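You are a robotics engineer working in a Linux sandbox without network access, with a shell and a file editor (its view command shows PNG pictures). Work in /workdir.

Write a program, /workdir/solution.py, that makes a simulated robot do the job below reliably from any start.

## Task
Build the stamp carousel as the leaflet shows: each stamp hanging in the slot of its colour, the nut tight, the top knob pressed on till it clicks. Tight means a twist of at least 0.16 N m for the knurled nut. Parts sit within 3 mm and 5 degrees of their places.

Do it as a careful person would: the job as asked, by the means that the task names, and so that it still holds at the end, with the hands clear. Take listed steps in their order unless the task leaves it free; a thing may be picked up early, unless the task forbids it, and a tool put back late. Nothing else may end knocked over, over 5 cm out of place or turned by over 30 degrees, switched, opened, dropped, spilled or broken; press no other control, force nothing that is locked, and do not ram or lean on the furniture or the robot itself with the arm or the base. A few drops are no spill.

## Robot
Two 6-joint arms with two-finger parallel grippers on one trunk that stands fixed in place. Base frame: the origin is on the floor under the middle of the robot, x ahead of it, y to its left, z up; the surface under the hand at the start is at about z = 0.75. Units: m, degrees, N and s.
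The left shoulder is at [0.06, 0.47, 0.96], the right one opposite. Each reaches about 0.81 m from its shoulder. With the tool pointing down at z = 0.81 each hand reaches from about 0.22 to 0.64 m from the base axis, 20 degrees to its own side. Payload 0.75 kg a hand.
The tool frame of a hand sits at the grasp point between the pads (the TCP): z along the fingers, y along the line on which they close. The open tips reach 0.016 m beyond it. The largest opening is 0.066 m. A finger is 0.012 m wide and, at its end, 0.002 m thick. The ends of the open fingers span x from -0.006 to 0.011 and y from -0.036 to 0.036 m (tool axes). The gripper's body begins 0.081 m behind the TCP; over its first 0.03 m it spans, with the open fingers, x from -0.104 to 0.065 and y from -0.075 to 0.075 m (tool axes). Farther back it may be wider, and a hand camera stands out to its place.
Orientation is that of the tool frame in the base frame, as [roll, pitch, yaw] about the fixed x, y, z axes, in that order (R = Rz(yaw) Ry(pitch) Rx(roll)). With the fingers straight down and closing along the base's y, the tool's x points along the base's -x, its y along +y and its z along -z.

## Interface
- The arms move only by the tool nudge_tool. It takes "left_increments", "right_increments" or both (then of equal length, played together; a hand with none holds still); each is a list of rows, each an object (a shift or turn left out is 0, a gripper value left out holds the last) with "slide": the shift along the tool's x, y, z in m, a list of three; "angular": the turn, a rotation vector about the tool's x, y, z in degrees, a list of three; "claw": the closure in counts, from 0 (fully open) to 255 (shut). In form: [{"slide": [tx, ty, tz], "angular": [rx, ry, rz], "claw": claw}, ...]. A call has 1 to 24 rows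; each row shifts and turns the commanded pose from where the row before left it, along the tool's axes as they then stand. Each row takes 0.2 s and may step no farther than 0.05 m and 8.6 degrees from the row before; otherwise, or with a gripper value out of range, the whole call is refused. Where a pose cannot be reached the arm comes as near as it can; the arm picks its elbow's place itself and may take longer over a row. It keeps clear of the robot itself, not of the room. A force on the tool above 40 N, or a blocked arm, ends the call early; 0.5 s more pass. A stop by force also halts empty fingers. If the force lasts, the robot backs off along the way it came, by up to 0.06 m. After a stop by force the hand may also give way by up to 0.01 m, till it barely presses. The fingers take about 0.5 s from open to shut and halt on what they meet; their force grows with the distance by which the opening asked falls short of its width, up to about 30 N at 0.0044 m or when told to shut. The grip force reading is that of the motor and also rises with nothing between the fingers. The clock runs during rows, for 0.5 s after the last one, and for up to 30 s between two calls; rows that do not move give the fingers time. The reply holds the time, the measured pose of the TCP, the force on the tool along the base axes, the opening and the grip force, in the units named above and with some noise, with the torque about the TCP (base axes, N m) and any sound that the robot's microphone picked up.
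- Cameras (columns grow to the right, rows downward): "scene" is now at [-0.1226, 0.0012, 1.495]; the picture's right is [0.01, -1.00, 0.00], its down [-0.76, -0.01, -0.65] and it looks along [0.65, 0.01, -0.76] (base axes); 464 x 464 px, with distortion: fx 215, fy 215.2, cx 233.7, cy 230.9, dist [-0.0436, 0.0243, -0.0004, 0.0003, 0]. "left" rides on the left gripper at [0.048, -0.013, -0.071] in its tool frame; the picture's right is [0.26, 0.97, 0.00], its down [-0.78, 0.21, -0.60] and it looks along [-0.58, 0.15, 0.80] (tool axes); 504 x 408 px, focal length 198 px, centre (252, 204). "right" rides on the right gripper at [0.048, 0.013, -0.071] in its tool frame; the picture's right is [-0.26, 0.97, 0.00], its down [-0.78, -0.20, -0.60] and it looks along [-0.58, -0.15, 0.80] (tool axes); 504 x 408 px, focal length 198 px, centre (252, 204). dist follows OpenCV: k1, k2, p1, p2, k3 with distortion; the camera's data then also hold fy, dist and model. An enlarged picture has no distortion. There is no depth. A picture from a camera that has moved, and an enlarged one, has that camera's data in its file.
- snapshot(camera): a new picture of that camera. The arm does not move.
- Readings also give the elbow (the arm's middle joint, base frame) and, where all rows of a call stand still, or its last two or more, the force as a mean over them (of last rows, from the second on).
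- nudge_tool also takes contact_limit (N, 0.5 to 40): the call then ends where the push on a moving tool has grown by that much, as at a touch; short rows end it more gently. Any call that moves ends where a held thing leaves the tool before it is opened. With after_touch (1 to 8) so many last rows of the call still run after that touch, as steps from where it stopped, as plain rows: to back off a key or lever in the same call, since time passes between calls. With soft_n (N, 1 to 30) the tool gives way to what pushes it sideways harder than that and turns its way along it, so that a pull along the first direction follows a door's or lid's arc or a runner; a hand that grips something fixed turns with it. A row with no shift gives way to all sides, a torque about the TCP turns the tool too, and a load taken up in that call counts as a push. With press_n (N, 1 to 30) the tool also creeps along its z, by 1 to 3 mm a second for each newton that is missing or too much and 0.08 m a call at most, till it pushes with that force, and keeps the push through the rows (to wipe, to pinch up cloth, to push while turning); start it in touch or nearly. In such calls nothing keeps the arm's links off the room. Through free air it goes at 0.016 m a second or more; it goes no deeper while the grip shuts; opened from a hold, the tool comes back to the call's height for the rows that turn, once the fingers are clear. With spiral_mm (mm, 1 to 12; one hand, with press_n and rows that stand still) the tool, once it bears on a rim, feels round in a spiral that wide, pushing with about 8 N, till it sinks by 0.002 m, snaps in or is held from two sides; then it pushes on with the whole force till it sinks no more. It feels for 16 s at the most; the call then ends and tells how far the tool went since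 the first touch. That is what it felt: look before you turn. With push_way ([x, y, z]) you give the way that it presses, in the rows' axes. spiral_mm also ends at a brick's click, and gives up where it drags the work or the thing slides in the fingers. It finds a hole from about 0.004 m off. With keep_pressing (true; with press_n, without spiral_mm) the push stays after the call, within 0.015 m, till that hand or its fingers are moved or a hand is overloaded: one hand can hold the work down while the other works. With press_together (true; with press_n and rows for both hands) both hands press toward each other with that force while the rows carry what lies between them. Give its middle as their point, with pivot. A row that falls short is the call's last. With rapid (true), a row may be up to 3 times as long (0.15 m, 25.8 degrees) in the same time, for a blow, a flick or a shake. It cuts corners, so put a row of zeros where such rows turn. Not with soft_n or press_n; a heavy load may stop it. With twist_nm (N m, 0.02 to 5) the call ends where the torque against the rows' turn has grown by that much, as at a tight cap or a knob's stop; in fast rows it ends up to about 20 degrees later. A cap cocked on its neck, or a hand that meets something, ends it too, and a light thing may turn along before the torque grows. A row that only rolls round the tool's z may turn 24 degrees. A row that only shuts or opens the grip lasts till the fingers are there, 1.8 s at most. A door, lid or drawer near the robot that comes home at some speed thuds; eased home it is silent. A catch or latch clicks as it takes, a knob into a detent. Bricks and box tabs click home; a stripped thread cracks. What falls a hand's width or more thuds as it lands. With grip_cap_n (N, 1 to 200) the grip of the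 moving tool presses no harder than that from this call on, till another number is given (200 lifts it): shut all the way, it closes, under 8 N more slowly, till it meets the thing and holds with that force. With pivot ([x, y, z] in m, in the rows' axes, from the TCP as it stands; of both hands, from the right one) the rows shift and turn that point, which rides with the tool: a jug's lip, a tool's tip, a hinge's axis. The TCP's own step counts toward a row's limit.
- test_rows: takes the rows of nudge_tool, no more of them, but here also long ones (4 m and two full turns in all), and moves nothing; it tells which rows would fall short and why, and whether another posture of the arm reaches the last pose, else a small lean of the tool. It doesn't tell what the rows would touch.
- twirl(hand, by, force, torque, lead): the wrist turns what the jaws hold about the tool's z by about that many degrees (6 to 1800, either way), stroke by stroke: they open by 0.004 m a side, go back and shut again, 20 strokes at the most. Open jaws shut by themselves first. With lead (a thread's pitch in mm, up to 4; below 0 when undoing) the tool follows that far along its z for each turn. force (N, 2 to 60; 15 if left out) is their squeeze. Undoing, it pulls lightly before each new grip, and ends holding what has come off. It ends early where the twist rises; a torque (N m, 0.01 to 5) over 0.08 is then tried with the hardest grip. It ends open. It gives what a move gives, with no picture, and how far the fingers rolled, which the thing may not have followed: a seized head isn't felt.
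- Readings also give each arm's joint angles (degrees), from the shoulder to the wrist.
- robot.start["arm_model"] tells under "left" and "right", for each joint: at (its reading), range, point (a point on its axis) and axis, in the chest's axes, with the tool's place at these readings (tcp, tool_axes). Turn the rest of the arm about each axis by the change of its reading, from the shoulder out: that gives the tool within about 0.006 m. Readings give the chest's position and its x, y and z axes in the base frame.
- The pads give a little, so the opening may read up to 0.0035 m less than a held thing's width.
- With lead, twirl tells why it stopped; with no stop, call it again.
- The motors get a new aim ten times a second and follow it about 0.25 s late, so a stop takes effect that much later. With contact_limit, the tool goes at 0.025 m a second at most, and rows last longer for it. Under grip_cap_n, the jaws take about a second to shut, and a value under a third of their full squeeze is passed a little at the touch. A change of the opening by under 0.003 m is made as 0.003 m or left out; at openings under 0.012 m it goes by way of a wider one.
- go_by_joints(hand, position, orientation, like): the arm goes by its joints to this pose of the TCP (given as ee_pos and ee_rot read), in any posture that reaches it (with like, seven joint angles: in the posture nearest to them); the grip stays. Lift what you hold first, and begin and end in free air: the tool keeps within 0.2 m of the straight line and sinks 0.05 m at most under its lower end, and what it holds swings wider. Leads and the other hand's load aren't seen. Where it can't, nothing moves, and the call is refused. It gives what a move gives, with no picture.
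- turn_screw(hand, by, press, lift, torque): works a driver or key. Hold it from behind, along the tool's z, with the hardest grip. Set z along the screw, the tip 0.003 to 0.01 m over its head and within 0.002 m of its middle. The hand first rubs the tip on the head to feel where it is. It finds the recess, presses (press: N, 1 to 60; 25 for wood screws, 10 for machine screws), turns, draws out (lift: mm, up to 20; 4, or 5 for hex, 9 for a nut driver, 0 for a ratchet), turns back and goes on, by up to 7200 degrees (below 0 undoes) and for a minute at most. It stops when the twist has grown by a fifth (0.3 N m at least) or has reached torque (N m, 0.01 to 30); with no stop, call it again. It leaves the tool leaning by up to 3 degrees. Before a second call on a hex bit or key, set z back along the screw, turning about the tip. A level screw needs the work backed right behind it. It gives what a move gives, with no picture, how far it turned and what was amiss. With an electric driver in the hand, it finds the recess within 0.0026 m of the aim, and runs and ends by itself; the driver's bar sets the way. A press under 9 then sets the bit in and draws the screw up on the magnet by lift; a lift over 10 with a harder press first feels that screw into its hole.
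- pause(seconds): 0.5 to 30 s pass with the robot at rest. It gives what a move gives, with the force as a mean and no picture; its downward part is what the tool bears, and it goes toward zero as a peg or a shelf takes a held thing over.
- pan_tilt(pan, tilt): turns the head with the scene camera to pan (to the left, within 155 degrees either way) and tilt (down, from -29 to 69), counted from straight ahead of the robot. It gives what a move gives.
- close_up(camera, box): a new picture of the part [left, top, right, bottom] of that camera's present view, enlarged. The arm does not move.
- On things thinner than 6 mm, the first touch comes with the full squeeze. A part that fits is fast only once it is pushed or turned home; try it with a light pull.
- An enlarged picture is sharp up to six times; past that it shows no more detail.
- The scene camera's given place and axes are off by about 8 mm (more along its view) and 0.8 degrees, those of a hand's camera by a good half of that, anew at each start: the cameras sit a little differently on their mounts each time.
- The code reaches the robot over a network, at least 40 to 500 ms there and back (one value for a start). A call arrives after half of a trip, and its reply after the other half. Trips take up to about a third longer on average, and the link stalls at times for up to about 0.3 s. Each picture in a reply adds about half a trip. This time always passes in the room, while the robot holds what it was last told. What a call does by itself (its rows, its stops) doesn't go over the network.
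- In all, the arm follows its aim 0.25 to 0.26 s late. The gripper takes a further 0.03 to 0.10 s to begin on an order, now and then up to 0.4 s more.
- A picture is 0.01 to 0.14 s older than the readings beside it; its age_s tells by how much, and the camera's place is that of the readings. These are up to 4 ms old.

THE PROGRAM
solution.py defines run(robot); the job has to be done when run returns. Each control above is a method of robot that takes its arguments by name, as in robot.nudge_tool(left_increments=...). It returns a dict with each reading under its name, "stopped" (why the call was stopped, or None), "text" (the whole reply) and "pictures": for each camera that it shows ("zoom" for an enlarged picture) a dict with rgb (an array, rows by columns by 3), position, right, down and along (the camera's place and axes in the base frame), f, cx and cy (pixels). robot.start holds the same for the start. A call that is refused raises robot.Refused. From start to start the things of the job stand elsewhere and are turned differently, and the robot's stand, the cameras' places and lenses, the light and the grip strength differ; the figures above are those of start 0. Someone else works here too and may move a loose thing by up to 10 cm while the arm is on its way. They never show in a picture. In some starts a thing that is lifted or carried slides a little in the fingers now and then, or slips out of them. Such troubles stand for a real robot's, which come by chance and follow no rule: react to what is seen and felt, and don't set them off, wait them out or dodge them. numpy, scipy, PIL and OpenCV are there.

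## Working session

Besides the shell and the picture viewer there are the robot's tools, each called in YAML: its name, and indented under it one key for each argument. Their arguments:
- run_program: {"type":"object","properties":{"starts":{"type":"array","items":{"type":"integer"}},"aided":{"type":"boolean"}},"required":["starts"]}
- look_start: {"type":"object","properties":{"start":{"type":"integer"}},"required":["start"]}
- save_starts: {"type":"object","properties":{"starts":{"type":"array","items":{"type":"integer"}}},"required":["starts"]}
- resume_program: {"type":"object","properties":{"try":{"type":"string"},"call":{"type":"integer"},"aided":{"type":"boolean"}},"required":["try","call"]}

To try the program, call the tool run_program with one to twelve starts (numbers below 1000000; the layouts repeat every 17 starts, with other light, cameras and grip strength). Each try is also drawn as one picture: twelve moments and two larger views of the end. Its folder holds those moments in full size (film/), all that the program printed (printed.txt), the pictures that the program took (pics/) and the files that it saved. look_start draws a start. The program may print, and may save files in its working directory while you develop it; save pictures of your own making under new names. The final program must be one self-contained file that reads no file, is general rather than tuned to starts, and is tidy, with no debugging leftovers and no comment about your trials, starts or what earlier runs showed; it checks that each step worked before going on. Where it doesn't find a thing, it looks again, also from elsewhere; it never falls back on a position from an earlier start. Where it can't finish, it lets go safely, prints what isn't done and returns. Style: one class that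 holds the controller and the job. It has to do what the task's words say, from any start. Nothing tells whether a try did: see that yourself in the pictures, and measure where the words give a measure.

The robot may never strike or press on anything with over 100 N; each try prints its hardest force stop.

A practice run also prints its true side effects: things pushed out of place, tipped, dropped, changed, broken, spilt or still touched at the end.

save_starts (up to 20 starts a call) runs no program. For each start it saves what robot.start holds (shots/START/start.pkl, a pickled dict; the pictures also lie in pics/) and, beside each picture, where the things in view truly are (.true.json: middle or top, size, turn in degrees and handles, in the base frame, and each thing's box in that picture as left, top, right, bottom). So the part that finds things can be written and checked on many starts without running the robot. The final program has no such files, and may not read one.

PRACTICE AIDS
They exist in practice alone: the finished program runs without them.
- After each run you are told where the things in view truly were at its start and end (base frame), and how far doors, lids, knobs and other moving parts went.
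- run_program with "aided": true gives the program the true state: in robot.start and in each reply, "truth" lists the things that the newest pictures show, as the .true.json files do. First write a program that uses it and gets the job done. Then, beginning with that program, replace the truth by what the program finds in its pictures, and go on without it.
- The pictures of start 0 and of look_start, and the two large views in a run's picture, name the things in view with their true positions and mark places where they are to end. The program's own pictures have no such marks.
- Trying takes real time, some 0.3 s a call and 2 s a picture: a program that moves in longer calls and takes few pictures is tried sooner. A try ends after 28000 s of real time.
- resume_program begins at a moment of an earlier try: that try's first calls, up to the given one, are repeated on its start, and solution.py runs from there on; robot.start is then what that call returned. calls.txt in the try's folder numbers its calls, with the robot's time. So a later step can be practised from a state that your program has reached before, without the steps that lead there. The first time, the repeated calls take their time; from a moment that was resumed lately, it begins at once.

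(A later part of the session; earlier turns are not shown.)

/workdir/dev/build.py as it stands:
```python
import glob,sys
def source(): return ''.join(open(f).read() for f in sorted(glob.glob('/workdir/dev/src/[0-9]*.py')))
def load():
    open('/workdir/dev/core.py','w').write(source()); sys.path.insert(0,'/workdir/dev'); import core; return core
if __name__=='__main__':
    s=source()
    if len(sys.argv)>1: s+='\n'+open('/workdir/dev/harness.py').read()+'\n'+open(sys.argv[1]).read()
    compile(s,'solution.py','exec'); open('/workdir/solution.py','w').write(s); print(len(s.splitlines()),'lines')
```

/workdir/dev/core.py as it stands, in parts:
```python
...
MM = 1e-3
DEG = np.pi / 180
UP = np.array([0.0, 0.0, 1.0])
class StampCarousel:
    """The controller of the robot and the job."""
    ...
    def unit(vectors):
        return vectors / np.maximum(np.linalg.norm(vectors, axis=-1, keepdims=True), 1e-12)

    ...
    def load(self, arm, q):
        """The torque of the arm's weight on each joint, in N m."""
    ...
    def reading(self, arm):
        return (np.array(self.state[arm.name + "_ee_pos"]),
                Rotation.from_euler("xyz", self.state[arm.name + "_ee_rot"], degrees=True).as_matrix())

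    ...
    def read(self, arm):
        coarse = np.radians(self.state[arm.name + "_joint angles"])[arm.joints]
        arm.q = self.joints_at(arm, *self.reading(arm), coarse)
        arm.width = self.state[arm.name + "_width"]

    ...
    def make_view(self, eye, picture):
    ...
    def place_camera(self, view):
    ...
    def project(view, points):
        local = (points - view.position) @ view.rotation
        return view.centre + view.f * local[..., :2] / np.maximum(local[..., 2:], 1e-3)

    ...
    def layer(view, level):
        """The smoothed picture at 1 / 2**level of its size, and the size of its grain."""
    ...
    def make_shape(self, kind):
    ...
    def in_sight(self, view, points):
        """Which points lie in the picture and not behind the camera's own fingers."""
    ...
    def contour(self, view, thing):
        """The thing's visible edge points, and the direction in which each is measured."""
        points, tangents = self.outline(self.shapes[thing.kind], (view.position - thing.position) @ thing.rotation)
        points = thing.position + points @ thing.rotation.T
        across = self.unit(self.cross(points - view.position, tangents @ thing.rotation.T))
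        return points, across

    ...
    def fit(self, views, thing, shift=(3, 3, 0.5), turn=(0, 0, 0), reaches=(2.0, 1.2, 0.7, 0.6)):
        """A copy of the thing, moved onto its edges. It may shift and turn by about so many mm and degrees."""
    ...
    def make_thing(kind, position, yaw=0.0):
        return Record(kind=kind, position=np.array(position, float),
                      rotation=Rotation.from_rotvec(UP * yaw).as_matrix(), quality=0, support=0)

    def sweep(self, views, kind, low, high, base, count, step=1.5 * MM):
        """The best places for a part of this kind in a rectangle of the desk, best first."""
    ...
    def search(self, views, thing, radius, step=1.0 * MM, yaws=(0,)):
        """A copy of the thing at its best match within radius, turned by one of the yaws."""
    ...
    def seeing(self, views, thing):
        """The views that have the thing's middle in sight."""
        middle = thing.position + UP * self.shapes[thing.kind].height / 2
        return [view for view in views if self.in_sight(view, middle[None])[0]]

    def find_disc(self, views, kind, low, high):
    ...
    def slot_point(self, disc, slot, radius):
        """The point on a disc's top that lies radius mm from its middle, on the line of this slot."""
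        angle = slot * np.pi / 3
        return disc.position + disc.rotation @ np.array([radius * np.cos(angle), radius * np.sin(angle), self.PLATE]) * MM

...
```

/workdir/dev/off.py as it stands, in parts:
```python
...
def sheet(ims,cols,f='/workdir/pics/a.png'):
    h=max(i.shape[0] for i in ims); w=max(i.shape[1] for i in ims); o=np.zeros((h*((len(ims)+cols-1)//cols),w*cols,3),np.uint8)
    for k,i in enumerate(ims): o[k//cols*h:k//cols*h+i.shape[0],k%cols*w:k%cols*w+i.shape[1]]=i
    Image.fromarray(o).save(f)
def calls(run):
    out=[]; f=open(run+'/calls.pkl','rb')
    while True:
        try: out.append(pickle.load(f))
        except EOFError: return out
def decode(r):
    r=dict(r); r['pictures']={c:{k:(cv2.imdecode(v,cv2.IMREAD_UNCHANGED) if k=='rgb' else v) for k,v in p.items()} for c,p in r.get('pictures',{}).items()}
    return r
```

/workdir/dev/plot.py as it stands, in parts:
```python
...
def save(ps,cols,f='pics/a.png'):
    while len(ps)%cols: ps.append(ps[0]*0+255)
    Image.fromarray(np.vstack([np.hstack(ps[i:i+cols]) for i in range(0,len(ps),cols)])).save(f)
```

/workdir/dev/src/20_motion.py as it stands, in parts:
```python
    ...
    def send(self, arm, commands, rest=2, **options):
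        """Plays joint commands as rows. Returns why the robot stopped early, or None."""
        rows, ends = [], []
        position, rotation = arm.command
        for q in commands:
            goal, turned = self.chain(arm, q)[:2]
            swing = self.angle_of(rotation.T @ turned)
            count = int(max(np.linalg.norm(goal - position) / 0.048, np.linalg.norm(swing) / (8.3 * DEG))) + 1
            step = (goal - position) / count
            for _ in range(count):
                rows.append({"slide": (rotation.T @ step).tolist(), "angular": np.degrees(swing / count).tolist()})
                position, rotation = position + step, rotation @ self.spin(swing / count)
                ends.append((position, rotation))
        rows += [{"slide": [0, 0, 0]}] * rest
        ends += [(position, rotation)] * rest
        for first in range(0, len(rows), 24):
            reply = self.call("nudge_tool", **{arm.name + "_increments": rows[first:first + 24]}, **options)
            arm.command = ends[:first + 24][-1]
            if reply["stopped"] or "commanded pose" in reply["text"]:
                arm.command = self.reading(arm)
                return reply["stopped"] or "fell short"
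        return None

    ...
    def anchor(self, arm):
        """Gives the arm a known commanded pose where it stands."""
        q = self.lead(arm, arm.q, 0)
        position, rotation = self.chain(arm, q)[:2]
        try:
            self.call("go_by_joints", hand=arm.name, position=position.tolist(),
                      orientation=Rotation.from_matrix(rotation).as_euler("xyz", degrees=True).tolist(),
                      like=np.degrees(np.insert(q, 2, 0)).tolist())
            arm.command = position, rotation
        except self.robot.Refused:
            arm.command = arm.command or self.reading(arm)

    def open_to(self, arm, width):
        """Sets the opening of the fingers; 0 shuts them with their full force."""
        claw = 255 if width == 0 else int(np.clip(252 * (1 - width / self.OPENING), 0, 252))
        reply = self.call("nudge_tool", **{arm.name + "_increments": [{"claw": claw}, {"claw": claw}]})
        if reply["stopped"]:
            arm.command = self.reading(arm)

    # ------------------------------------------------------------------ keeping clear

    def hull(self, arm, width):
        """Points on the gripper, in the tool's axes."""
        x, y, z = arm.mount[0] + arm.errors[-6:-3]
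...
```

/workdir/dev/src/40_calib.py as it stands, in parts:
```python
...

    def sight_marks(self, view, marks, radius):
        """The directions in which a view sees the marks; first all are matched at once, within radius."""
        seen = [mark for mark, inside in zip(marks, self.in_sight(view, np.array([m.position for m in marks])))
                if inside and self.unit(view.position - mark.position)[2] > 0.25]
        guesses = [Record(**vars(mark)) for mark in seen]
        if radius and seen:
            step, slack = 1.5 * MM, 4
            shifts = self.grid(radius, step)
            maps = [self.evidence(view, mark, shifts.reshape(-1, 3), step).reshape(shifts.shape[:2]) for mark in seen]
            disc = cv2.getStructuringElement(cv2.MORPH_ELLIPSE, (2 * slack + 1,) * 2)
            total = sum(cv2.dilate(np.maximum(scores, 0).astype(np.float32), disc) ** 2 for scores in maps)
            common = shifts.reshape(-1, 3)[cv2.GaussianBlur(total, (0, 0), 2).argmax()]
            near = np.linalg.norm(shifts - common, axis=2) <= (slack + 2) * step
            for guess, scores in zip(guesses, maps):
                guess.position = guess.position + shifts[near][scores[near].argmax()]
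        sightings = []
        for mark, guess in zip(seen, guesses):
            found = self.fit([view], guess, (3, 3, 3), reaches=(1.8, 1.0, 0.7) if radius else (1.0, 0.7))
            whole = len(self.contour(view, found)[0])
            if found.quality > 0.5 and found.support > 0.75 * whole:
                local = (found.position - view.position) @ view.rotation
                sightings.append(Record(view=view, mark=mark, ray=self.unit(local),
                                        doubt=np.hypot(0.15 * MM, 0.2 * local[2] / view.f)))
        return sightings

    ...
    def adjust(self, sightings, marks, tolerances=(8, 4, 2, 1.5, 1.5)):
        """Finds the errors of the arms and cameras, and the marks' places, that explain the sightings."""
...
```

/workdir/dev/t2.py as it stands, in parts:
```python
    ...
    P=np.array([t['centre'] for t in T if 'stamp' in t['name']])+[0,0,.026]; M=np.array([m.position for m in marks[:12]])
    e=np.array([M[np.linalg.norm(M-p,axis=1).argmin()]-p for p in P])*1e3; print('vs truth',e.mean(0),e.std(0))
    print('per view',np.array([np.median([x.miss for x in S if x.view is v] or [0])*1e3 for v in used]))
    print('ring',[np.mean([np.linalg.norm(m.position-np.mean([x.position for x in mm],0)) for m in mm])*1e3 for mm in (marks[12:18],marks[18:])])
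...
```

```bash
cd /workdir; cat > dev/t4.py <<'EOF'
from off import *
L=calls('runs/013_start19')
std=('clock','left_','right_','chest','head')
for i,(n,kw,r) in enumerate(L):
    if 'text' in r and i:
        x=[l for l in r['text'].split('\n') if not l.startswith(std)]
        if x and n not in('snapshot','close_up'): print(i,n,x, [k for k in r if not k.startswith(std)])
EOF
python3 dev/t4.py
```

```text
3 nudge_tool ["left joints allow a turn about the tool's z of: [170.0, -170.0]"] ['stopped', 'text', "left joints allow a turn about the tool's z of", 'truth', 'pictures']
4 nudge_tool ["left joints allow a turn about the tool's z of: [170.0, -170.0]"] ['stopped', 'text', "left joints allow a turn about the tool's z of", 'truth', 'pictures']
5 nudge_tool ["right joints allow a turn about the tool's z of: [170.0, -170.0]"] ['stopped', 'text', "right joints allow a turn about the tool's z of", 'truth', 'pictures']
11 nudge_tool ["right joints allow a turn about the tool's z of: [170.0, -170.0]"] ['stopped', 'text', "right joints allow a turn about the tool's z of", 'truth', 'pictures']
14 nudge_tool ["right joints allow a turn about the tool's z of: [170.0, -170.0]"] ['stopped', 'text', "right joints allow a turn about the tool's z of", 'truth', 'pictures']
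17 nudge_tool ["right joints allow a turn about the tool's z of: [210.0, -130.0]"] ['stopped', 'text', "right joints allow a turn about the tool's z of", 'truth', 'pictures']
20 nudge_tool ["right joints allow a turn about the tool's z of: [250.0, -100.0]"] ['stopped', 'text', "right joints allow a turn about the tool's z of", 'truth', 'pictures']
23 nudge_tool ["right joints allow a turn about the tool's z of: [250.0, -90.0]"] ['stopped', 'text', "right joints allow a turn about the tool's z of", 'truth', 'pictures']
26 nudge_tool ["right joints allow a turn about the tool's z of: [180.0, -180.0]"] ['stopped', 'text', "right joints allow a turn about the tool's z of", 'truth', 'pictures']
29 nudge_tool ["right joints allow a turn about the tool's z of: [90.0, -250.0]"] ['stopped', 'text', "right joints allow a turn about the tool's z of", 'truth', 'pictures']
32 nudge_tool ["right joints allow a turn about the tool's z of: [100.0, -240.0]"] ['stopped', 'text', "right joints allow a turn about the tool's z of", 'truth', 'pictures']
35 nudge_tool ["right joints allow a turn about the tool's z of: [170.0, -170.0]"] ['stopped', 'text', "right joints allow a turn about the tool's z of", 'truth', 'pictures']
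38 nudge_tool ["right joints allow a turn about the tool's z of: [170.0, -170.0]"] ['stopped', 'text', "right joints allow a turn about the tool's z of", 'truth', 'pictures']
41 nudge_tool ["right joints allow a turn about the tool's z of: [180.0, -180.0]"] ['stopped', 'text', "right joints allow a turn about the tool's z of", 'truth', 'pictures']
44 nudge_tool ["right joints allow a turn about the tool's z of: [170.0, -170.0]"] ['stopped', 'text', "right joints allow a turn about the tool's z of", 'truth', 'pictures']
45 nudge_tool ["left joints allow a turn about the tool's z of: [170.0, -170.0]"] ['stopped', 'text', "left joints allow a turn about the tool's z of", 'truth', 'pictures']
48 nudge_tool ["left joints allow a turn about the tool's z of: [170.0, -170.0]"] ['stopped', 'text', "left joints allow a turn about the tool's z of", 'truth', 'pictures']
51 nudge_tool ["left joints allow a turn about the tool's z of: [210.0, -130.0]"] ['stopped', 'text', "left joints allow a turn about the tool's z of", 'truth', 'pictures']
54 nudge_tool ["left joints allow a turn about the tool's z of: [250.0, -100.0]"] ['stopped', 'text', "left joints allow a turn about the tool's z of", 'truth', 'pictures']
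57 nudge_tool ["left joints allow a turn about the tool's z of: [270.0, -80.0]"] ['stopped', 'text', "left joints allow a turn about the tool's z of", 'truth', 'pictures']
60 nudge_tool ["left joints allow a turn about the tool's z of: [290.0, -50.0]"] ['stopped', 'text', "left joints allow a turn about the tool's z of", 'truth', 'pictures']
63 nudge_tool ["left hand out of reach, approached as far as the arm can: row 10 (row 10: the arm can't take that pose from this posture; short by 0.005 m and 2.0 degrees)", "left joints allow a turn about the tool's z of: [340.0, -350.0]"] ['stopped', 'text', 'left hand out of reach, approached as far as the arm can', "left joints allow a turn about the tool's z of", 'truth', 'pictures']
66 nudge_tool ["left joints allow a turn about the tool's z of: [140.0, -200.0]"] ['stopped', 'text', "left joints allow a turn about the tool's z of", 'truth', 'pictures']
69 nudge_tool ["left joints allow a turn about the tool's z of: [200.0, -140.0]"] ['stopped', 'text', "left joints allow a turn about the tool's z of", 'truth', 'pictures']
72 nudge_tool ["left joints allow a turn about the tool's z of: [250.0, -90.0]"] ['stopped', 'text', "left joints allow a turn about the tool's z of", 'truth', 'pictures']
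75 nudge_tool ["left joints allow a turn about the tool's z of: [210.0, -140.0]"] ['stopped', 'text', "left joints allow a turn about the tool's z of", 'truth', 'pictures']
78 nudge_tool ['left hand out of reach, approached as far as the arm can: row 15 (row 15: the arm is stretched; short by 0.015 m and 3.0 degrees)', "left joints allow a turn about the tool's z of: [200.0, -140.0]"] ['stopped', 'text', 'left hand out of reach, approached as far as the arm can', "left joints allow a turn about the tool's z of", 'truth', 'pictures']
81 nudge_tool ["left joints allow a turn about the tool's z of: [310.0, -40.0]"] ['stopped', 'text', "left joints allow a turn about the tool's z of", 'truth', 'pictures']
82 nudge_tool ["left joints allow a turn about the tool's z of: [340.0, 0.0]"] ['stopped', 'text', "left joints allow a turn about the tool's z of", 'truth', 'pictures']
```

```bash
cd /workdir; cat > dev/t5.py <<'EOF'
from off import *
for s in range(17):
    T={}
    for f in glob.glob(f'shots/{s}/pics/*.true.json'):
        d=json.load(open(f)); d=d if isinstance(d,list) else d.get('things',d)
        for t in d: T[t['name']]=t
    if s==0: print(list(T)); print(T[list(T)[0]])
    Ls,Rs=np.array([.06,.47]),np.array([.06,-.47])
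    c=lambda n:[np.array(t['centre'][:2]) for k,t in T.items() if n in k]
    f=c('foot')[0] if c('foot') else np.zeros(2)
    P=np.array(c('stamp')+c('sleeve'))
    print(s,'foot',f,'L %.2f R %.2f'%(np.linalg.norm(f-Ls),np.linalg.norm(f-Rs)),'parts',P.min(0),P.max(0),'R %.2f-%.2f'%(np.linalg.norm(P-Rs,axis=1).min(),np.linalg.norm(P-Rs,axis=1).max()),'discs',*c('disc'))
EOF
python3 dev/t5.py; ls runs/013_start19 runs/013_start19/film | head -40
```

```text
['carousel foot', 'short sleeve', 'large slotted disc', 'knob stamp', 'long sleeve', 'small slotted disc']
{'name': 'carousel foot', 'centre': [0.494, -0.01, 0.839], 'size': [0.122, 0.122, 0.178], 'yaw': -68.0, 'tilt': 0, 'foot_top_z': [0.75, 0.928], 'box': [176, 139, 239, 245]}
0 foot [ 0.49 -0.01] L 0.65 R 0.63 parts [ 0.38 -0.42] [ 0.48 -0.31] R 0.32-0.45 discs [0.47 0.4 ] [0.45 0.24]
1 foot [0.47 0.06] L 0.58 R 0.67 parts [ 0.35 -0.4 ] [ 0.48 -0.19] R 0.35-0.42 discs [0.47 0.43] [0.47 0.26]
2 foot [0.48 0.02] L 0.61 R 0.65 parts [ 0.33 -0.38] [ 0.42 -0.1 ] R 0.34-0.46 discs [0.4  0.37] [0.4  0.21]
3 foot [0.55 0.13] L 0.59 R 0.77 parts [ 0.39 -0.27] [ 0.52 -0.18] R 0.39-0.54 discs [0.43 0.49] [0.44 0.32]
4 foot [0.49 0.12] L 0.56 R 0.73 parts [ 0.46 -0.27] [ 0.53 -0.16] R 0.44-0.52 discs [0.5  0.48] [0.48 0.31]
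5 foot [0.48 0.04] L 0.60 R 0.66 parts [ 0.34 -0.4 ] [ 0.52 -0.2 ] R 0.39-0.50 discs [0.43 0.41] [0.4  0.25]
6 foot [0.51 0.06] L 0.61 R 0.69 parts [ 0.46 -0.37] [ 0.57 -0.06] R 0.43-0.66 discs [0.49 0.41] [0.42 0.25]
7 foot [0.45 0.2 ] L 0.48 R 0.78 parts [ 0.32 -0.2 ] [ 0.52 -0.06] R 0.37-0.57 discs [0.45 0.54] [0.44 0.38]
8 foot [0.46 0.16] L 0.51 R 0.74 parts [ 0.29 -0.3 ] [ 0.48 -0.04] R 0.45-0.49 discs [0.4 0.5] [0.43 0.34]
9 foot [0.5  0.09] L 0.59 R 0.71 parts [ 0.45 -0.31] [ 0.55 -0.1 ] R 0.46-0.54 discs [0.44 0.45] [0.43 0.28]
10 foot [0.45 0.15] L 0.50 R 0.73 parts [ 0.45 -0.24] [ 0.54 -0.1 ] R 0.49-0.54 discs [0.43 0.51] [0.43 0.34]
11 foot [0.39 0.12] L 0.48 R 0.68 parts [ 0.24 -0.34] [0.47 0.01] R 0.22-0.53 discs [0.43 0.51] [0.4  0.34]
12 foot [0.56 0.18] L 0.58 R 0.82 parts [ 0.42 -0.3 ] [ 0.54 -0.06] R 0.40-0.63 discs [0.56 0.51] [0.56 0.34]
13 foot [ 0.46 -0.02] L 0.63 R 0.60 parts [ 0.38 -0.45] [ 0.49 -0.2 ] R 0.32-0.48 discs [0.44 0.33] [0.45 0.15]
14 foot [0.54 0.21] L 0.55 R 0.83 parts [ 0.34 -0.25] [ 0.46 -0.06] R 0.39-0.57 discs [0.48 0.59] [0.47 0.43]
15 foot [0.51 0.12] L 0.58 R 0.74 parts [ 0.34 -0.35] [ 0.53 -0.15] R 0.42-0.50 discs [0.46 0.46] [0.44 0.3 ]
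16 foot [0.42 0.1 ] L 0.51 R 0.68 parts [ 0.32 -0.31] [ 0.47 -0.12] R 0.33-0.54 discs [0.39 0.45] [0.39 0.28]
runs/013_start19:
calls.pkl
calls.txt
film
film.png
pics
printed.txt
solution.py

runs/013_start19/film:
00_0s.png
01_12s.png
02_18s.png
03_31s.png
04_39s.png
05_52s.png
06_58s.png
07_72s.png
08_78s.png
09_96s.png
10_101s.png
11_112s.png
```

look_start:
  start: 0

```text
clock: 0.0
left_ee_pos: [0.3519, 0.0377, 1.0154]
left_ee_rot: [179.2, -0.6, 179.9]
left_ft_force: [0.0, 0.9, -0.4]
left_torque: [-0.01, -0.05, -0.01]
left_width: 0.0661
left_finger_force: 0.0
left_joint angles: [56.0, 37.4, 0.0, 42.4, 0.1, 101.2, 55.8]
left_elbow: [0.1891, 0.2799, 1.162]
right_ee_pos: [0.3563, -0.273, 0.9964]
right_ee_rot: [-179.8, -0.5, -180.0]
right_ft_force: [-0.2, 0.3, -0.3]
right_torque: [-0.07, 0.04, 0.03]
right_width: 0.0661
right_finger_force: 0.1
right_joint angles: [33.6, 1.0, 0.0, 101.1, 0.1, 78.5, 33.5]
right_elbow: [0.114, -0.4341, 1.2591]
chest position: [0.0, -0.0001, 0.9599]
chest axes: [[1.0, -0.0002, 0.0], [0.0002, 1.0, 0.0], [0.0, 0.0, 1.0]]
head pan, tilt: [0.8, 49.3]
pictures: runs/014_start0/pics/000_scene.png, runs/014_start0/pics/000_right.png, runs/014_start0/pics/000_left.png
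```

View /workdir/runs/014_start0/pics/000_scene.png

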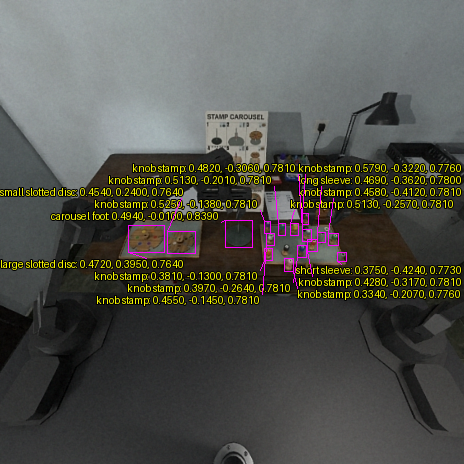

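```bash
cd /workdir; cat > dev/t6.py <<'EOF'
from off import *
def replay(run):
    L=calls(run); J=StampCarousel(Record(start=decode(L[0][2]))); V=[]
    for n,kw,r in L[1:]:
        if 'left_ee_pos' in r: J.state=r; [J.read(a) for a in J.arms]
        if n in('snapshot','close_up'):
            V.append(J.make_view({'left':J.left,'right':J.right,'scene':J.head}[kw['camera']],list(decode(r)['pictures'].values())[0]))
    return J,V
J,V=replay('runs/013_start17')
print(len(V))
sheet([V[k].levels[0] for k in (1,2,5,7,27,29)],3)
EOF
python3 dev/t6.py
```

```text
51
```

View /workdir/pics/a.png

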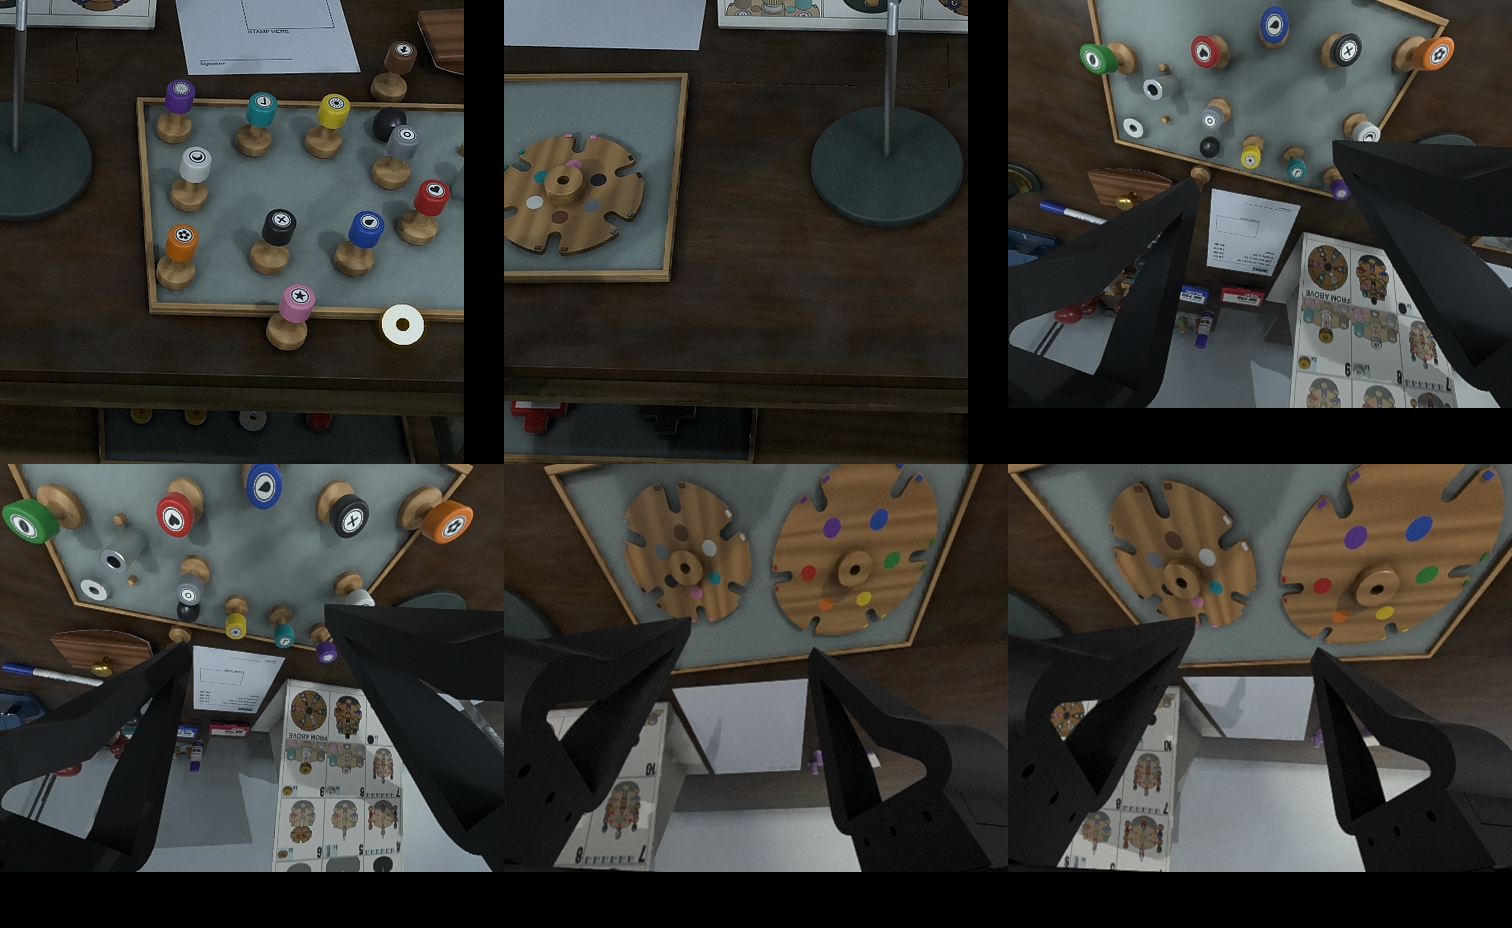

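```bash
cd /workdir; python3 - <<'EOF'
import re
p='dev/src/20_motion.py'; s=open(p).read()
s=s.replace('''            if reply["stopped"] or "commanded pose" in reply["text"]:
                arm.command = self.reading(arm)
                return reply["stopped"] or "fell short"
''','''            if reply["stopped"]:
                arm.command = self.reading(arm)
                return reply["stopped"]
            if "out of reach" in reply["text"]:
                self.anchor(arm)
                return "out of reach"
''')
s=s.replace('''        except self.robot.Refused:
            arm.command = arm.command or self.reading(arm)''','''        except self.robot.Refused:
            arm.command = position, rotation''')
open(p,'w').write(s)
p='dev/src/40_calib.py'; s=open(p).read()
s=s.replace('''    def sight_marks(self''','''    def make_marks(self):
        """Landmarks: the top of each stamp and each dot of the discs."""
        marks = []
        for thing in self.things.values():
            if thing.kind == "stamp":
                marks.append(Record(**vars(self.make_thing("cap", thing.position + UP * 52 * MM)), owner=thing,
                                    level=self.TRAY + 51 * MM, play=2.5 * MM))
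            elif thing.kind in self.DISCS:
                marks += [Record(**vars(self.make_thing("dot", self.slot_point(thing, slot, self.DISCS[thing.kind].ring))),
                                 owner=thing, level=self.TRAY + self.PLATE * MM, play=0.1 * MM) for slot in range(6)]
        return marks

    def sighting(self, view, mark, position, doubt):
        local = (position - view.position) @ view.rotation
        return Record(view=view, mark=mark, ray=self.unit(local), doubt=np.hypot(doubt, 0.2 * local[2] / view.f))

    def sight_marks(self''')
s=s.replace('''                local = (found.position - view.position) @ view.rotation
                sightings.append(Record(view=view, mark=mark, ray=self.unit(local),
                                        doubt=np.hypot(0.15 * MM, 0.2 * local[2] / view.f)))
''','''                sightings.append(self.sighting(view, mark, found.position, 0.15 * MM))
''')
open(p,'w').write(s)
EOF
cat >> dev/off.py <<'EOF'
def replay(run):
    L=calls(run); J=StampCarousel(Record(start=decode(L[0][2]))); V=[]; T={}
    for i,(n,kw,r) in enumerate(L[1:]):
        for t in r.get('truth',[]): T[tuple(t['centre'])]=t
        if 'left_ee_pos' in r: J.state=r; [J.read(a) for a in J.arms]
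        if n in('snapshot','close_up') and 'refused' not in r:
            V.append(J.make_view({'left':J.left,'right':J.right,'scene':J.head}[kw['camera']],list(decode(r)['pictures'].values())[0])); V[-1].n=i+1; V[-1].zoom=n=='close_up'
    return J,V,list(T.values())
EOF
cat > dev/t6.py <<'EOF'
from off import *
out={}
for s in (17,19):
    J,V,T=replay(f'runs/013_start{s}'); vs=V[:5]; t0=time.time()
    for k,c in enumerate(J.sweep(vs,'stamp',np.array([.18,-.58]),np.array([.68,.25]),.754,12)): J.things[k]=J.fit(J.seeing(vs,c),c,(3,3,1))
    for kind in J.DISCS: J.things[kind]=J.find_disc(vs,kind,np.array([.25,0.0]),np.array([.68,.72]))
    marks=J.make_marks(); S=[J.sighting(J.seeing(vs,m)[0],m,m.position,1*MM) for m in marks]; S0=list(S)
    print(time.time()-t0)
    for v in V[5:]:
        J.place_camera(v); n=J.sight_marks(v,marks,0 if v.zoom else .045); S+=n; J.adjust(S,marks,(8,3)); print(len(n),end=' ')
    print('pass1',len(S),np.percentile([x.miss for x in S],[50,75,90])*1e3,round(time.time()-t0,1))
    for it in range(2):
        for v in V: J.place_camera(v)
        S=sum([J.sight_marks(v,marks,0) for v in V],[]); J.adjust(S,marks)
        for m in marks[:12]: m.level=min((.802,.807),key=lambda z:abs(z-m.position[2])); 
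        print('pass2',len(S),np.percentile([x.miss for x in S],[50,75,90])*1e3,round(time.time()-t0,1),np.array([m.position[2]*1e3-800 for m in marks[:12]]))
        for m in marks[:12]: m.play=.1*MM
    for a in J.arms: print(a.name,a.errors[:9]/DEG,a.errors[9:12]/MM,a.errors[12:]/DEG)
    print('scene',J.head.errors[:3]/MM,J.head.errors[3:]/DEG)
    P=np.array([t['centre'] for t in T if 'stamp' in t['name']])+[0,0,.026]; M=np.array([m.position for m in marks[:12]])
    e=np.array([M[np.linalg.norm(M-p,axis=1).argmin()]-p for p in P])*1e3; print('vs truth',e.mean(0),e.std(0))
    print('per view',np.array([np.median([x.miss for x in S if x.view is v] or [0])*1e3 for v in V]))
    print('ring',[np.mean([np.linalg.norm(m.position-np.mean([x.position for x in mm],0)) for m in mm])*1e3 for mm in (marks[12:18],marks[18:])])
    for v in V: v.maps={}; J.place_camera(v)
    out[s]=(J,V,T,marks,S)
pickle.dump(out,open('dev/cal2.pkl','wb'))
EOF
python3 dev/t6.py
```

```text
1.4097874164581299
8 6 8 6 9 4 16 9 10 7 10 8 8 7 7 5 8 6 9 7 4 3 10 12 11 11 11 10 9 9 11 10 10 9 8 8 8 6 12 12 7 7 6 1 9 6 pass1 402 [0.31 0.57 0.95] 7.1
pass2 409 [0.18 0.28 0.4 ] 8.7 [7.71 3.39 7.18 8.11 7.01 7.84 7.72 7.82 5.65 7.97 7.85 2.72]
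pass2 408 [0.2  0.31 0.48] 10.3 [7.   2.1  6.81 7.16 6.87 7.1  7.02 7.05 6.81 7.16 7.01 2.01]
left [ 0.38 -0.58  0.35 -0.53 -0.93  1.57  0.02  0.02 -0.01] [ 6.78 -0.02 -6.43] [-0.12 -0.68 -0.12]
right [ 0.93 -0.09  0.32 -3.08 -0.04  0.98 -0.01 -0.05  0.13] [-3.59 -2.64  4.15] [-0.11  0.01  0.08]
scene [-12.22   0.2   12.59] [0.01 0.27 1.01]
vs truth [ 0.49 -1.69 -0.01] [0.56 0.35 0.11]
per view [0.19 0.37 0.16 0.12 0.   0.13 0.19 0.23 0.17 0.24 0.17 0.34 0.19 0.36 0.43 0.1  0.1  0.28 0.34 0.21 0.16 0.21 0.15 0.19 0.2  0.11 0.12 0.25 0.18 0.17 0.18 0.15 0.21 0.16 0.16 0.23 0.17 0.14 0.28 0.28 0.15 0.21 0.16
 0.19 0.13 0.11 0.08 0.32 0.27 0.38 0.33]
ring [np.float64(39.477238891768884), np.float64(26.0114956619283)]
1.1943089962005615
10 8 10 8 10 5 17 10 9 9 10 8 10 9 7 5 10 8 7 7 4 4 11 9 10 8 10 10 10 7 11 10 11 11 11 10 9 6 10 9 8 9 0 0 0 0 pass1 399 [0.33 0.66 1.18] 6.5
pass2 397 [0.16 0.25 0.35] 7.9 [6.84 6.66 7.1  6.66 2.03 7.61 6.66 8.11 7.55 7.99 6.92 5.75]
pass2 397 [0.18 0.28 0.42] 9.4 [7.01 6.86 7.06 6.95 2.02 7.09 6.95 7.02 7.13 7.15 6.97 6.77]
left [-0.57 -1.51  1.59  2.53 -0.37  1.51  0.08 -0.03 -0.34] [ 2.46 -0.19 -4.55] [-0.08 -0.15 -0.1 ]
right [-0.44 -0.43  0.27  0.77  1.97 -2.23  0.01  0.16 -0.26] [2.81 1.19 0.99] [ 0.05 -0.1  -0.14]
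scene [-10.93   3.17  12.79] [ 1.01  0.35 -0.19]
vs truth [-8.52 -0.85 -0.  ] [0.57 0.44 0.11]
per view [0.3  0.32 0.16 0.09 0.   0.19 0.17 0.13 0.17 0.26 0.13 0.3  0.19 0.25 0.17 0.32 0.49 0.3  0.17 0.24 0.23 0.2  0.16 0.18 0.13 0.15 0.16 0.18 0.21 0.16 0.17 0.15 0.14 0.16 0.16 0.16 0.15 0.16 0.12 0.14 0.1  0.26 0.15
 0.24 0.08 0.08 0.15 0.   0.   0.   0.  ]
ring [np.float64(39.675858224348914), np.float64(25.96645226956425)]
```

```bash
cd /workdir; cat > dev/t7.py <<'EOF'
from off import *
D=pickle.load(open('dev/cal2.pkl','rb'))
ims=[]
for s,(J,V,T,marks,S) in D.items():
    vs=[v for v in V if v.eye is J.right and not v.zoom]+V[:3]
    print([(t['name'],t['centre']) for t in T if 'stamp' not in t['name']])
    for kind in ('short sleeve','long sleeve','washer','nut','knob'):
        t0=time.time(); C=[]
        for base in (.755,.75): C+=J.sweep(vs,kind,np.array([.2,-.52]),np.array([.65,.1]),base,3)
        C.sort(key=lambda c:-c.score)
        F=[J.fit(J.seeing(vs,c),c,(2,2,1)) for c in C]
        print(kind,round(time.time()-t0,1),*['(%.0f %.0f %.0f: %.2f %.2f)'%(*f.position*1e3,c.score,f.quality) for c,f in zip(C,F)])
EOF
python3 dev/t7.py
```

```text
[('carousel foot', [0.494, -0.01, 0.839]), ('short sleeve', [0.375, -0.424, 0.773]), ('large slotted disc', [0.472, 0.395, 0.764]), ('long sleeve', [0.469, -0.362, 0.78]), ('small slotted disc', [0.454, 0.24, 0.764])]
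short sleeve 5.4 (376 -426 755: 0.67 0.76) (375 -431 750: 0.59 0.48) (334 -206 755: 0.50 0.29) (244 -168 755: 0.49 0.42) (393 -269 750: 0.48 0.31) (247 -170 750: 0.48 0.42)
long sleeve 5.0 (398 -266 756: 0.64 0.67) (431 -320 755: 0.64 0.63) (384 -131 755: 0.63 0.60) (334 -211 750: 0.62 0.48) (399 -266 750: 0.58 0.56) (470 -365 751: 0.57 0.53)
washer 4.8 (532 -412 755: 0.69 0.65) (536 -416 750: 0.60 0.55) (366 -462 750: 0.58 0.33) (368 -456 755: 0.57 0.33) (260 -176 755: 0.57 0.44) (342 -296 750: 0.51 0.25)
nut 4.8 (338 -291 755: 0.79 0.61) (534 -414 749: 0.73 0.68) (530 -411 755: 0.72 0.72) (342 -293 750: 0.66 0.43) (459 -414 756: 0.61 0.64) (335 -209 750: 0.58 0.58)
knob 5.0 (528 -313 755: 0.63 0.56) (531 -314 751: 0.63 0.53) (339 -292 749: 0.60 0.41) (336 -198 750: 0.57 0.24) (336 -200 755: 0.57 0.24) (337 -288 756: 0.56 0.34)
[('carousel foot', [0.48, 0.023, 0.839]), ('short sleeve', [0.328, -0.097, 0.768]), ('large slotted disc', [0.401, 0.374, 0.764]), ('long sleeve', [0.386, -0.384, 0.78]), ('small slotted disc', [0.401, 0.207, 0.764])]
short sleeve 5.9 (321 -99 749: 0.66 0.64) (352 -327 755: 0.52 0.33) (403 -342 755: 0.51 0.32) (322 -103 754: 0.51 0.45) (325 -386 750: 0.50 0.16) (403 -342 750: 0.47 0.29)
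long sleeve 5.4 (402 -339 756: 0.68 0.63) (352 -327 755: 0.66 0.61) (419 -218 755: 0.62 0.59) (403 -341 750: 0.62 0.51) (351 -328 750: 0.60 0.52) (381 -387 751: 0.54 0.41)
washer 5.0 (327 -392 755: 0.72 0.56) (330 -395 750: 0.61 0.36) (456 -342 755: 0.48 0.43) (385 -290 754: 0.47 0.12) (390 -291 750: 0.44 0.18) (332 -143 750: 0.43 0.28)
nut 5.1 (415 -432 756: 0.68 0.64) (325 -391 755: 0.65 0.54) (328 -393 750: 0.65 0.60) (416 -433 750: 0.58 0.49) (415 -161 756: 0.56 0.59) (415 -158 750: 0.48 0.45)
knob 5.2 (325 -390 755: 0.60 0.36) (327 -392 749: 0.54 0.52) (416 -431 750: 0.51 0.47) (411 -428 755: 0.50 0.47) (375 -284 755: 0.48 0.15) (282 -451 750: 0.48 0.39)
```

```bash
cd /workdir; cat >> dev/off.py <<'EOF'
def crop(J,view,point,size,things=(),px=250,gain=.8):
    d=(point-view.position)@view.rotation[:,2]; r=size*view.f/d; c=J.project(view,point); k=px/(2*r)
    M=np.array([[k,0,px/2-k*(c[0]-.5)-.5],[0,k,px/2-k*(c[1]-.5)-.5]])
    im=cv2.warpAffine(view.levels[0],M,(px,px),flags=cv2.INTER_CUBIC); im=(255*(im/255.)**gain).astype(np.uint8)
    for t in things:
        P,_=J.contour(view,t); ok=J.in_sight(view,P); uv=(J.project(view,P)-c)*k+px/2
        for (u,v),o in zip(uv,ok):
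            if 0<=u<px and 0<=v<px: im[int(v),int(u)]=(0,255,0) if o else (255,0,0)
    return im
def best_views(J,V,point,n):
    W=[v for v in V if J.in_sight(v,point[None])[0]]
    return sorted(W,key=lambda v:np.linalg.norm(point-v.position)/v.f)[:n]
EOF
cat > dev/t8.py <<'EOF'
from off import *
D=pickle.load(open('dev/cal2.pkl','rb'))
J,V,T,marks,S=D[17]
ims=[]
for kind,p in (('short sleeve',(376,-426,755)),('long sleeve',(469,-364,755)),('washer',(532,-412,755)),('nut',(338,-291,750)),('knob',(528,-313,755))):
    t=J.make_thing(kind,np.array(p)*MM); m=t.position+UP*J.shapes[kind].height/2
    W=best_views(J,V,m,5); t=J.fit(W,t,(3,3,.1)); print(kind,t.position,t.quality)
    ims+=[crop(J,v,m,.032,[t]) for v in W]
sheet(ims,5)
EOF
python3 dev/t8.py
```

```text
short sleeve [ 0.38 -0.43  0.75] 0.7039021
long sleeve [ 0.47 -0.36  0.75] 0.75766385
washer [ 0.53 -0.41  0.76] 0.46440458
nut [ 0.34 -0.29  0.75] 0.46011314
knob [ 0.53 -0.31  0.76] 0.4976696
```

View /workdir/pics/a.png

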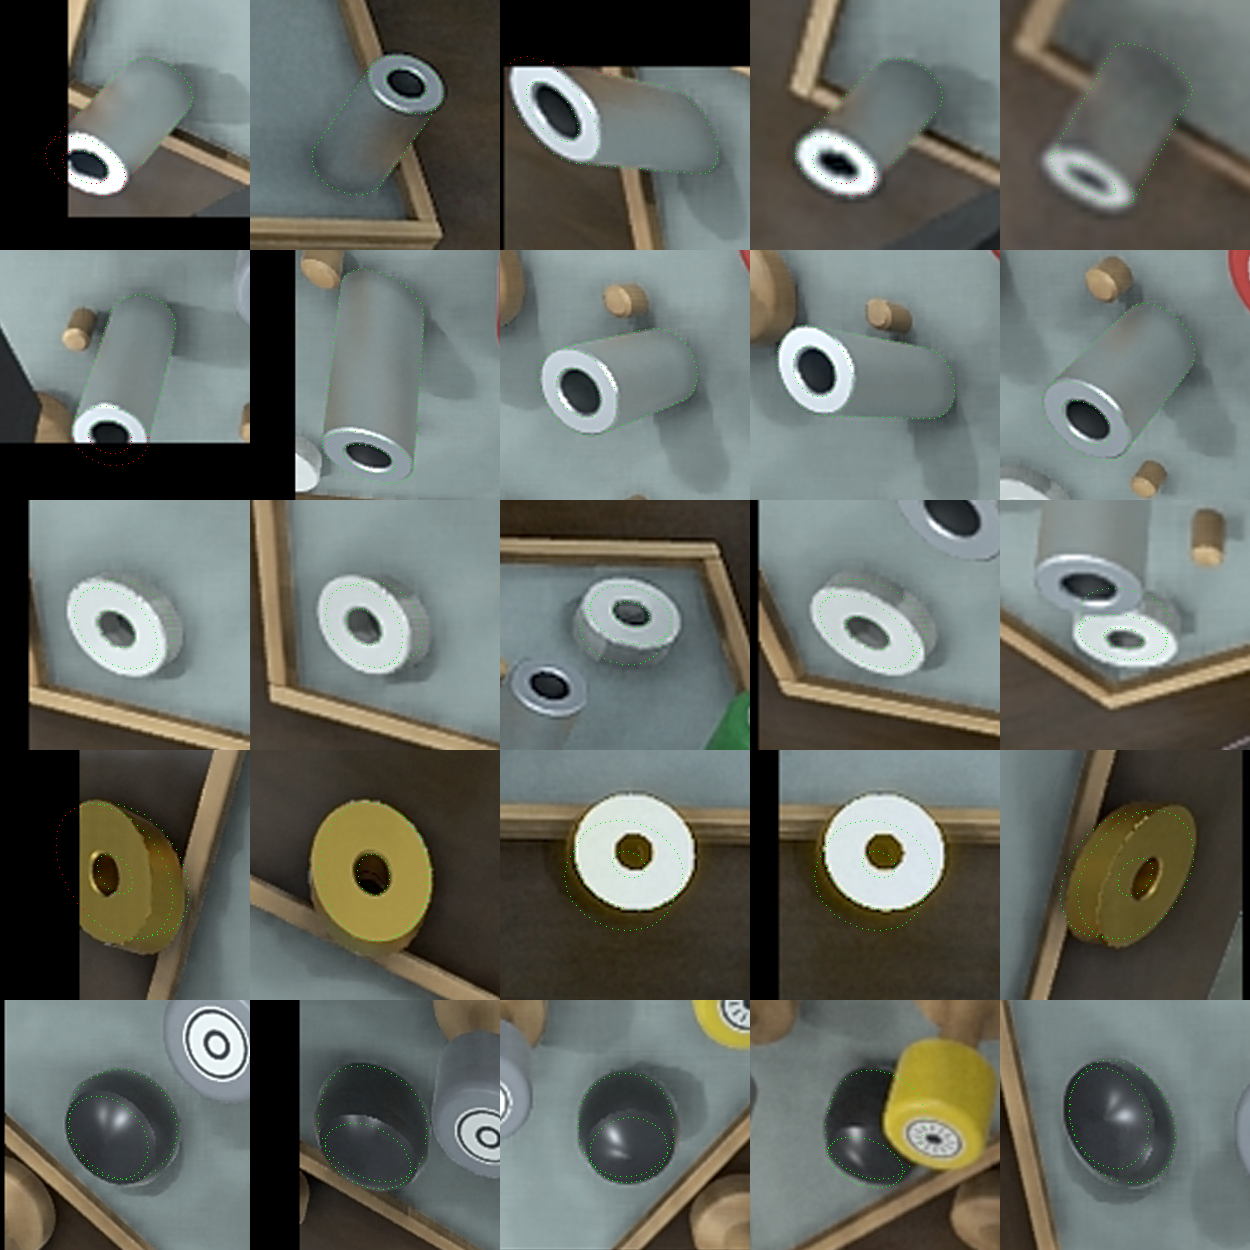

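```bash
cd /workdir; cat > dev/dims.py <<'EOF'
from off import *
from scipy.optimize import minimize
def sharp(J,v,t):
    P,A=J.contour(v,t); ok=J.in_sight(v,P)
    if ok.sum()<8: return 0
    P,A=P[ok],A[ok]; im,g=J.layer(v,0); n=J.unit((A@v.rotation)[:,:2]); uv=J.project(v,P)-.5
    s=lambda x:cv2.remap(im,x[None].astype(np.float32),None,cv2.INTER_CUBIC)[0]
    d=np.linalg.norm(s(uv+n*.8)-s(uv-n*.8),axis=1)/1.6
    return np.mean(np.log(1+d/(2*g)))
def refine(items,kind,make,x0,steps=(2,1,.5,.25,.1),turn=(0,0,0),zfree=.1):
    x=np.array(x0,float)
    def setx(x):
        make(x)
        for J in {id(i[0]):i[0] for i in items}.values(): J.shapes[kind]=J.make_shape(kind)
    def score(x): setx(x); return np.mean([sharp(J,v,t) for J,W,t in items for v in W])
    for st in steps:
        for rep in range(2):
            setx(x)
            for it in items: it[2]=it[0].fit(it[1],it[2],(2,2,zfree),turn)
            for k in range(len(x)):
                c=[x+np.eye(len(x))[k]*st*d for d in(0,-1,1,-2,2)]; x=max(c,key=score)
    print(kind,x,'%.3f'%score(x),[round(float(i[2].quality),2) for i in items][:6]); return x
if __name__=='__main__':
    D=pickle.load(open('dev/cal2.pkl','rb')); C=StampCarousel
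    known={'short sleeve':{17:(376,-426,755),19:(320,-98,750)},'long sleeve':{17:(469,-364,755),19:(378,-385,755)},'washer':{17:(532,-412,755),19:(327,-392,755)},'nut':{17:(341,-293,750),19:(415,-432,755)},'knob':{17:(528,-313,755)}}
    ims=[]
    for kind,ps in known.items():
        items=[]
        for s,p in ps.items():
            J,V=D[s][:2]; t=J.make_thing(kind,np.array(p)*MM); items.append([J,best_views(J,V,t.position+UP*J.shapes[kind].height/2,10),t])
        if kind=='knob':
            def make(x): C.PARTS[kind]=([(x[0],0,x[1],.5)],[])
            x0=[12,18]
        else:
            def make(x): C.PARTS[kind]=([(x[0],0,x[1],.3)],[(x[2],x[1])])
            x0={'short sleeve':[9,37,4.7],'long sleeve':[9,51,4.7],'washer':[12,9,4.5],'nut':[15,12,4.3]}[kind]
        refine(items,kind,make,x0)
        J,W,t=items[0]; m=t.position+UP*J.shapes[kind].height/2
        if kind in('nut','knob'): ims+=[crop(J,v,m,.022,[t],px=200,gain=.6) for v in W[:7]]
    sheet(ims,7)
    items=[]
    for s in D:
        J,V,T,marks,S=D[s]
        for m in marks[:12:2]:
            t=J.make_thing('stamp',m.position-UP*.052); items.append([J,best_views(J,V,t.position+UP*.026,5),t])
    def make(x): C.PARTS['stamp']=([(x[0],0,x[1],.5),(x[2],16,x[4],0),(x[3],x[4],x[5],x[7])],[(x[6],x[5])])
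    refine(items,'stamp',make,[14,13,4.25,10,35,52,6.5,1.5],steps=(.5,.25,.1))
    for kind,sl in(('large disc',slice(12,18)),('small disc',slice(18,24))):
        items=[]
        for s in D:
            J,V,T,marks,S=D[s]; t=J.things[kind]; P=np.array([m.position for m in marks[sl]]); c=P.mean(0); a=np.angle(np.sum(((P-c)@[1,1j,0])**6))/6
            t=J.make_thing(kind,[c[0],c[1],.755],a); items.append([J,best_views(J,[v for v in V if v.eye is J.left],t.position,12),t])
        def make(x):
            d=C.DISCS[kind]; d.rim,d.seat,d.ring,d.dot=x[:4]; C.SLOT=x[4]; C.PARTS[kind]=([(x[5],6,x[6],.5)],[(x[7],x[6])])
        refine(items,kind,make,[75,60,39.6,7.3,5.2,14.5,19,4.7] if kind[0]=='l' else [60,45,26,6.3,5.2,14.5,19,4.7],steps=(.5,.25,.1),turn=(0,0,1))
EOF
time python3 dev/dims.py
```

```text
short sleeve [ 9.1  36.15  8.85] 1.858 [0.63, 0.68]
long sleeve [ 8.9  49.75  4.45] 1.544 [0.72, 0.56]
washer [11.9   8.65  4.6 ] 2.449 [0.87, 0.85]
nut [15.2  11.45  4.85] 1.322 [0.55, 0.62]
knob [11.8  20.65] 1.296 [0.54]
stamp [13.75 11.55  1.6  11.   33.25 52.    5.25  2.  ] 1.601 [0.83, 0.86, 0.8, 0.87, 0.78, 0.78]
large disc [75.   60.   39.5   7.4   5.2  15.   19.6   4.45] 1.782 [0.88, 0.89]
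small disc [59.75 44.9  25.9   6.45  5.2  15.   19.6   4.45] 1.738 [0.86, 0.87]
real	0m49.505s
user	0m48.553s
sys	0m0.506s
```

View /workdir/pics/a.png

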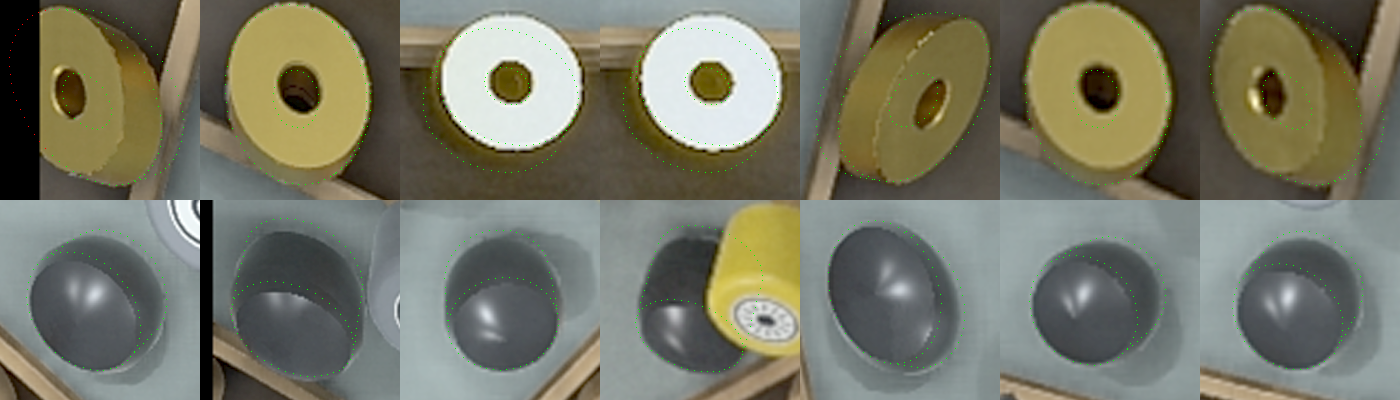

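```bash
cd /workdir; cat > dev/t9.py <<'EOF'
from dims import *
D=pickle.load(open('dev/cal2.pkl','rb')); C=StampCarousel
ims=[]; kind='nut'
def make(x): C.PARTS[kind]=([(x[0],0,x[1],.3)],[(x[2],x[1])])
for s,p in {17:(341,-293,750),19:(415,-432,755)}.items():
    J,V=D[s][:2]; t=J.make_thing(kind,np.array(p)*MM); W=best_views(J,V,t.position+UP*.006,10); R=[]
    for h in range(8,20):
        make([15,h,4.2]); J.shapes[kind]=J.make_shape(kind); f=J.search(W,t,8*MM,.7*MM); R.append((f.score,h,f))
    print([(h,round(float(a),2)) for a,h,f in R]); a,h,f=max(R,key=lambda r:r[0]); it=[[J,W,f]]; refine(it,kind,make,[15,h,4.2],steps=(.5,.25,.1)); t=it[0][2]; print(t.position*1e3)
    if s==17: ims+=[crop(J,v,t.position+UP*.006,.022,[t],px=200,gain=.6) for v in W[:7]]
sheet(ims,7)
J,V,T,marks,S=D[17]
C.PARTS['stamp']=([(13.75,0,11.5,.5),(4.25,16,33.3,0),(11,33.3,52,2)],[(6.5,52)]); J.shapes['stamp']=J.make_shape('stamp')
L=[]
for m in marks[:12]:
    t=J.make_thing('stamp',m.position-UP*.052); mid=t.position+UP*.026
    for v in best_views(J,V,mid,8):
        if J.in_sight(v,J.contour(v,t)[0]).all(): L.append((np.linalg.norm(mid-v.position)/v.f/ (1-J.unit(v.position-mid)[2]**2),v,t))
L.sort(key=lambda l:l[0])
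ims2=[crop(J,v,t.position+UP*.026,.036,[t],px=350,gain=.7) for _,v,t in L[:4]]
a=np.hstack(ims); b=np.hstack(ims2); Image.fromarray(np.vstack([a,b])).save('pics/a.png')
EOF
time python3 dev/t9.py
```

```text
[(8, 0.48), (9, 0.51), (10, 0.53), (11, 0.53), (12, 0.53), (13, 0.55), (14, 0.55), (15, 0.54), (16, 0.53), (17, 0.52), (18, 0.5), (19, 0.46)]
nut [15.25 12.7   5.35] 1.453 [0.56]
[ 339.74 -290.72  749.96]
[(8, 0.57), (9, 0.59), (10, 0.61), (11, 0.62), (12, 0.62), (13, 0.63), (14, 0.63), (15, 0.63), (16, 0.61), (17, 0.58), (18, 0.55), (19, 0.51)]
nut [14.5  13.8   4.25] 1.300 [0.66]
[ 414.02 -429.46  755.  ]
real	0m3.884s
user	0m4.516s
sys	0m0.296s
```

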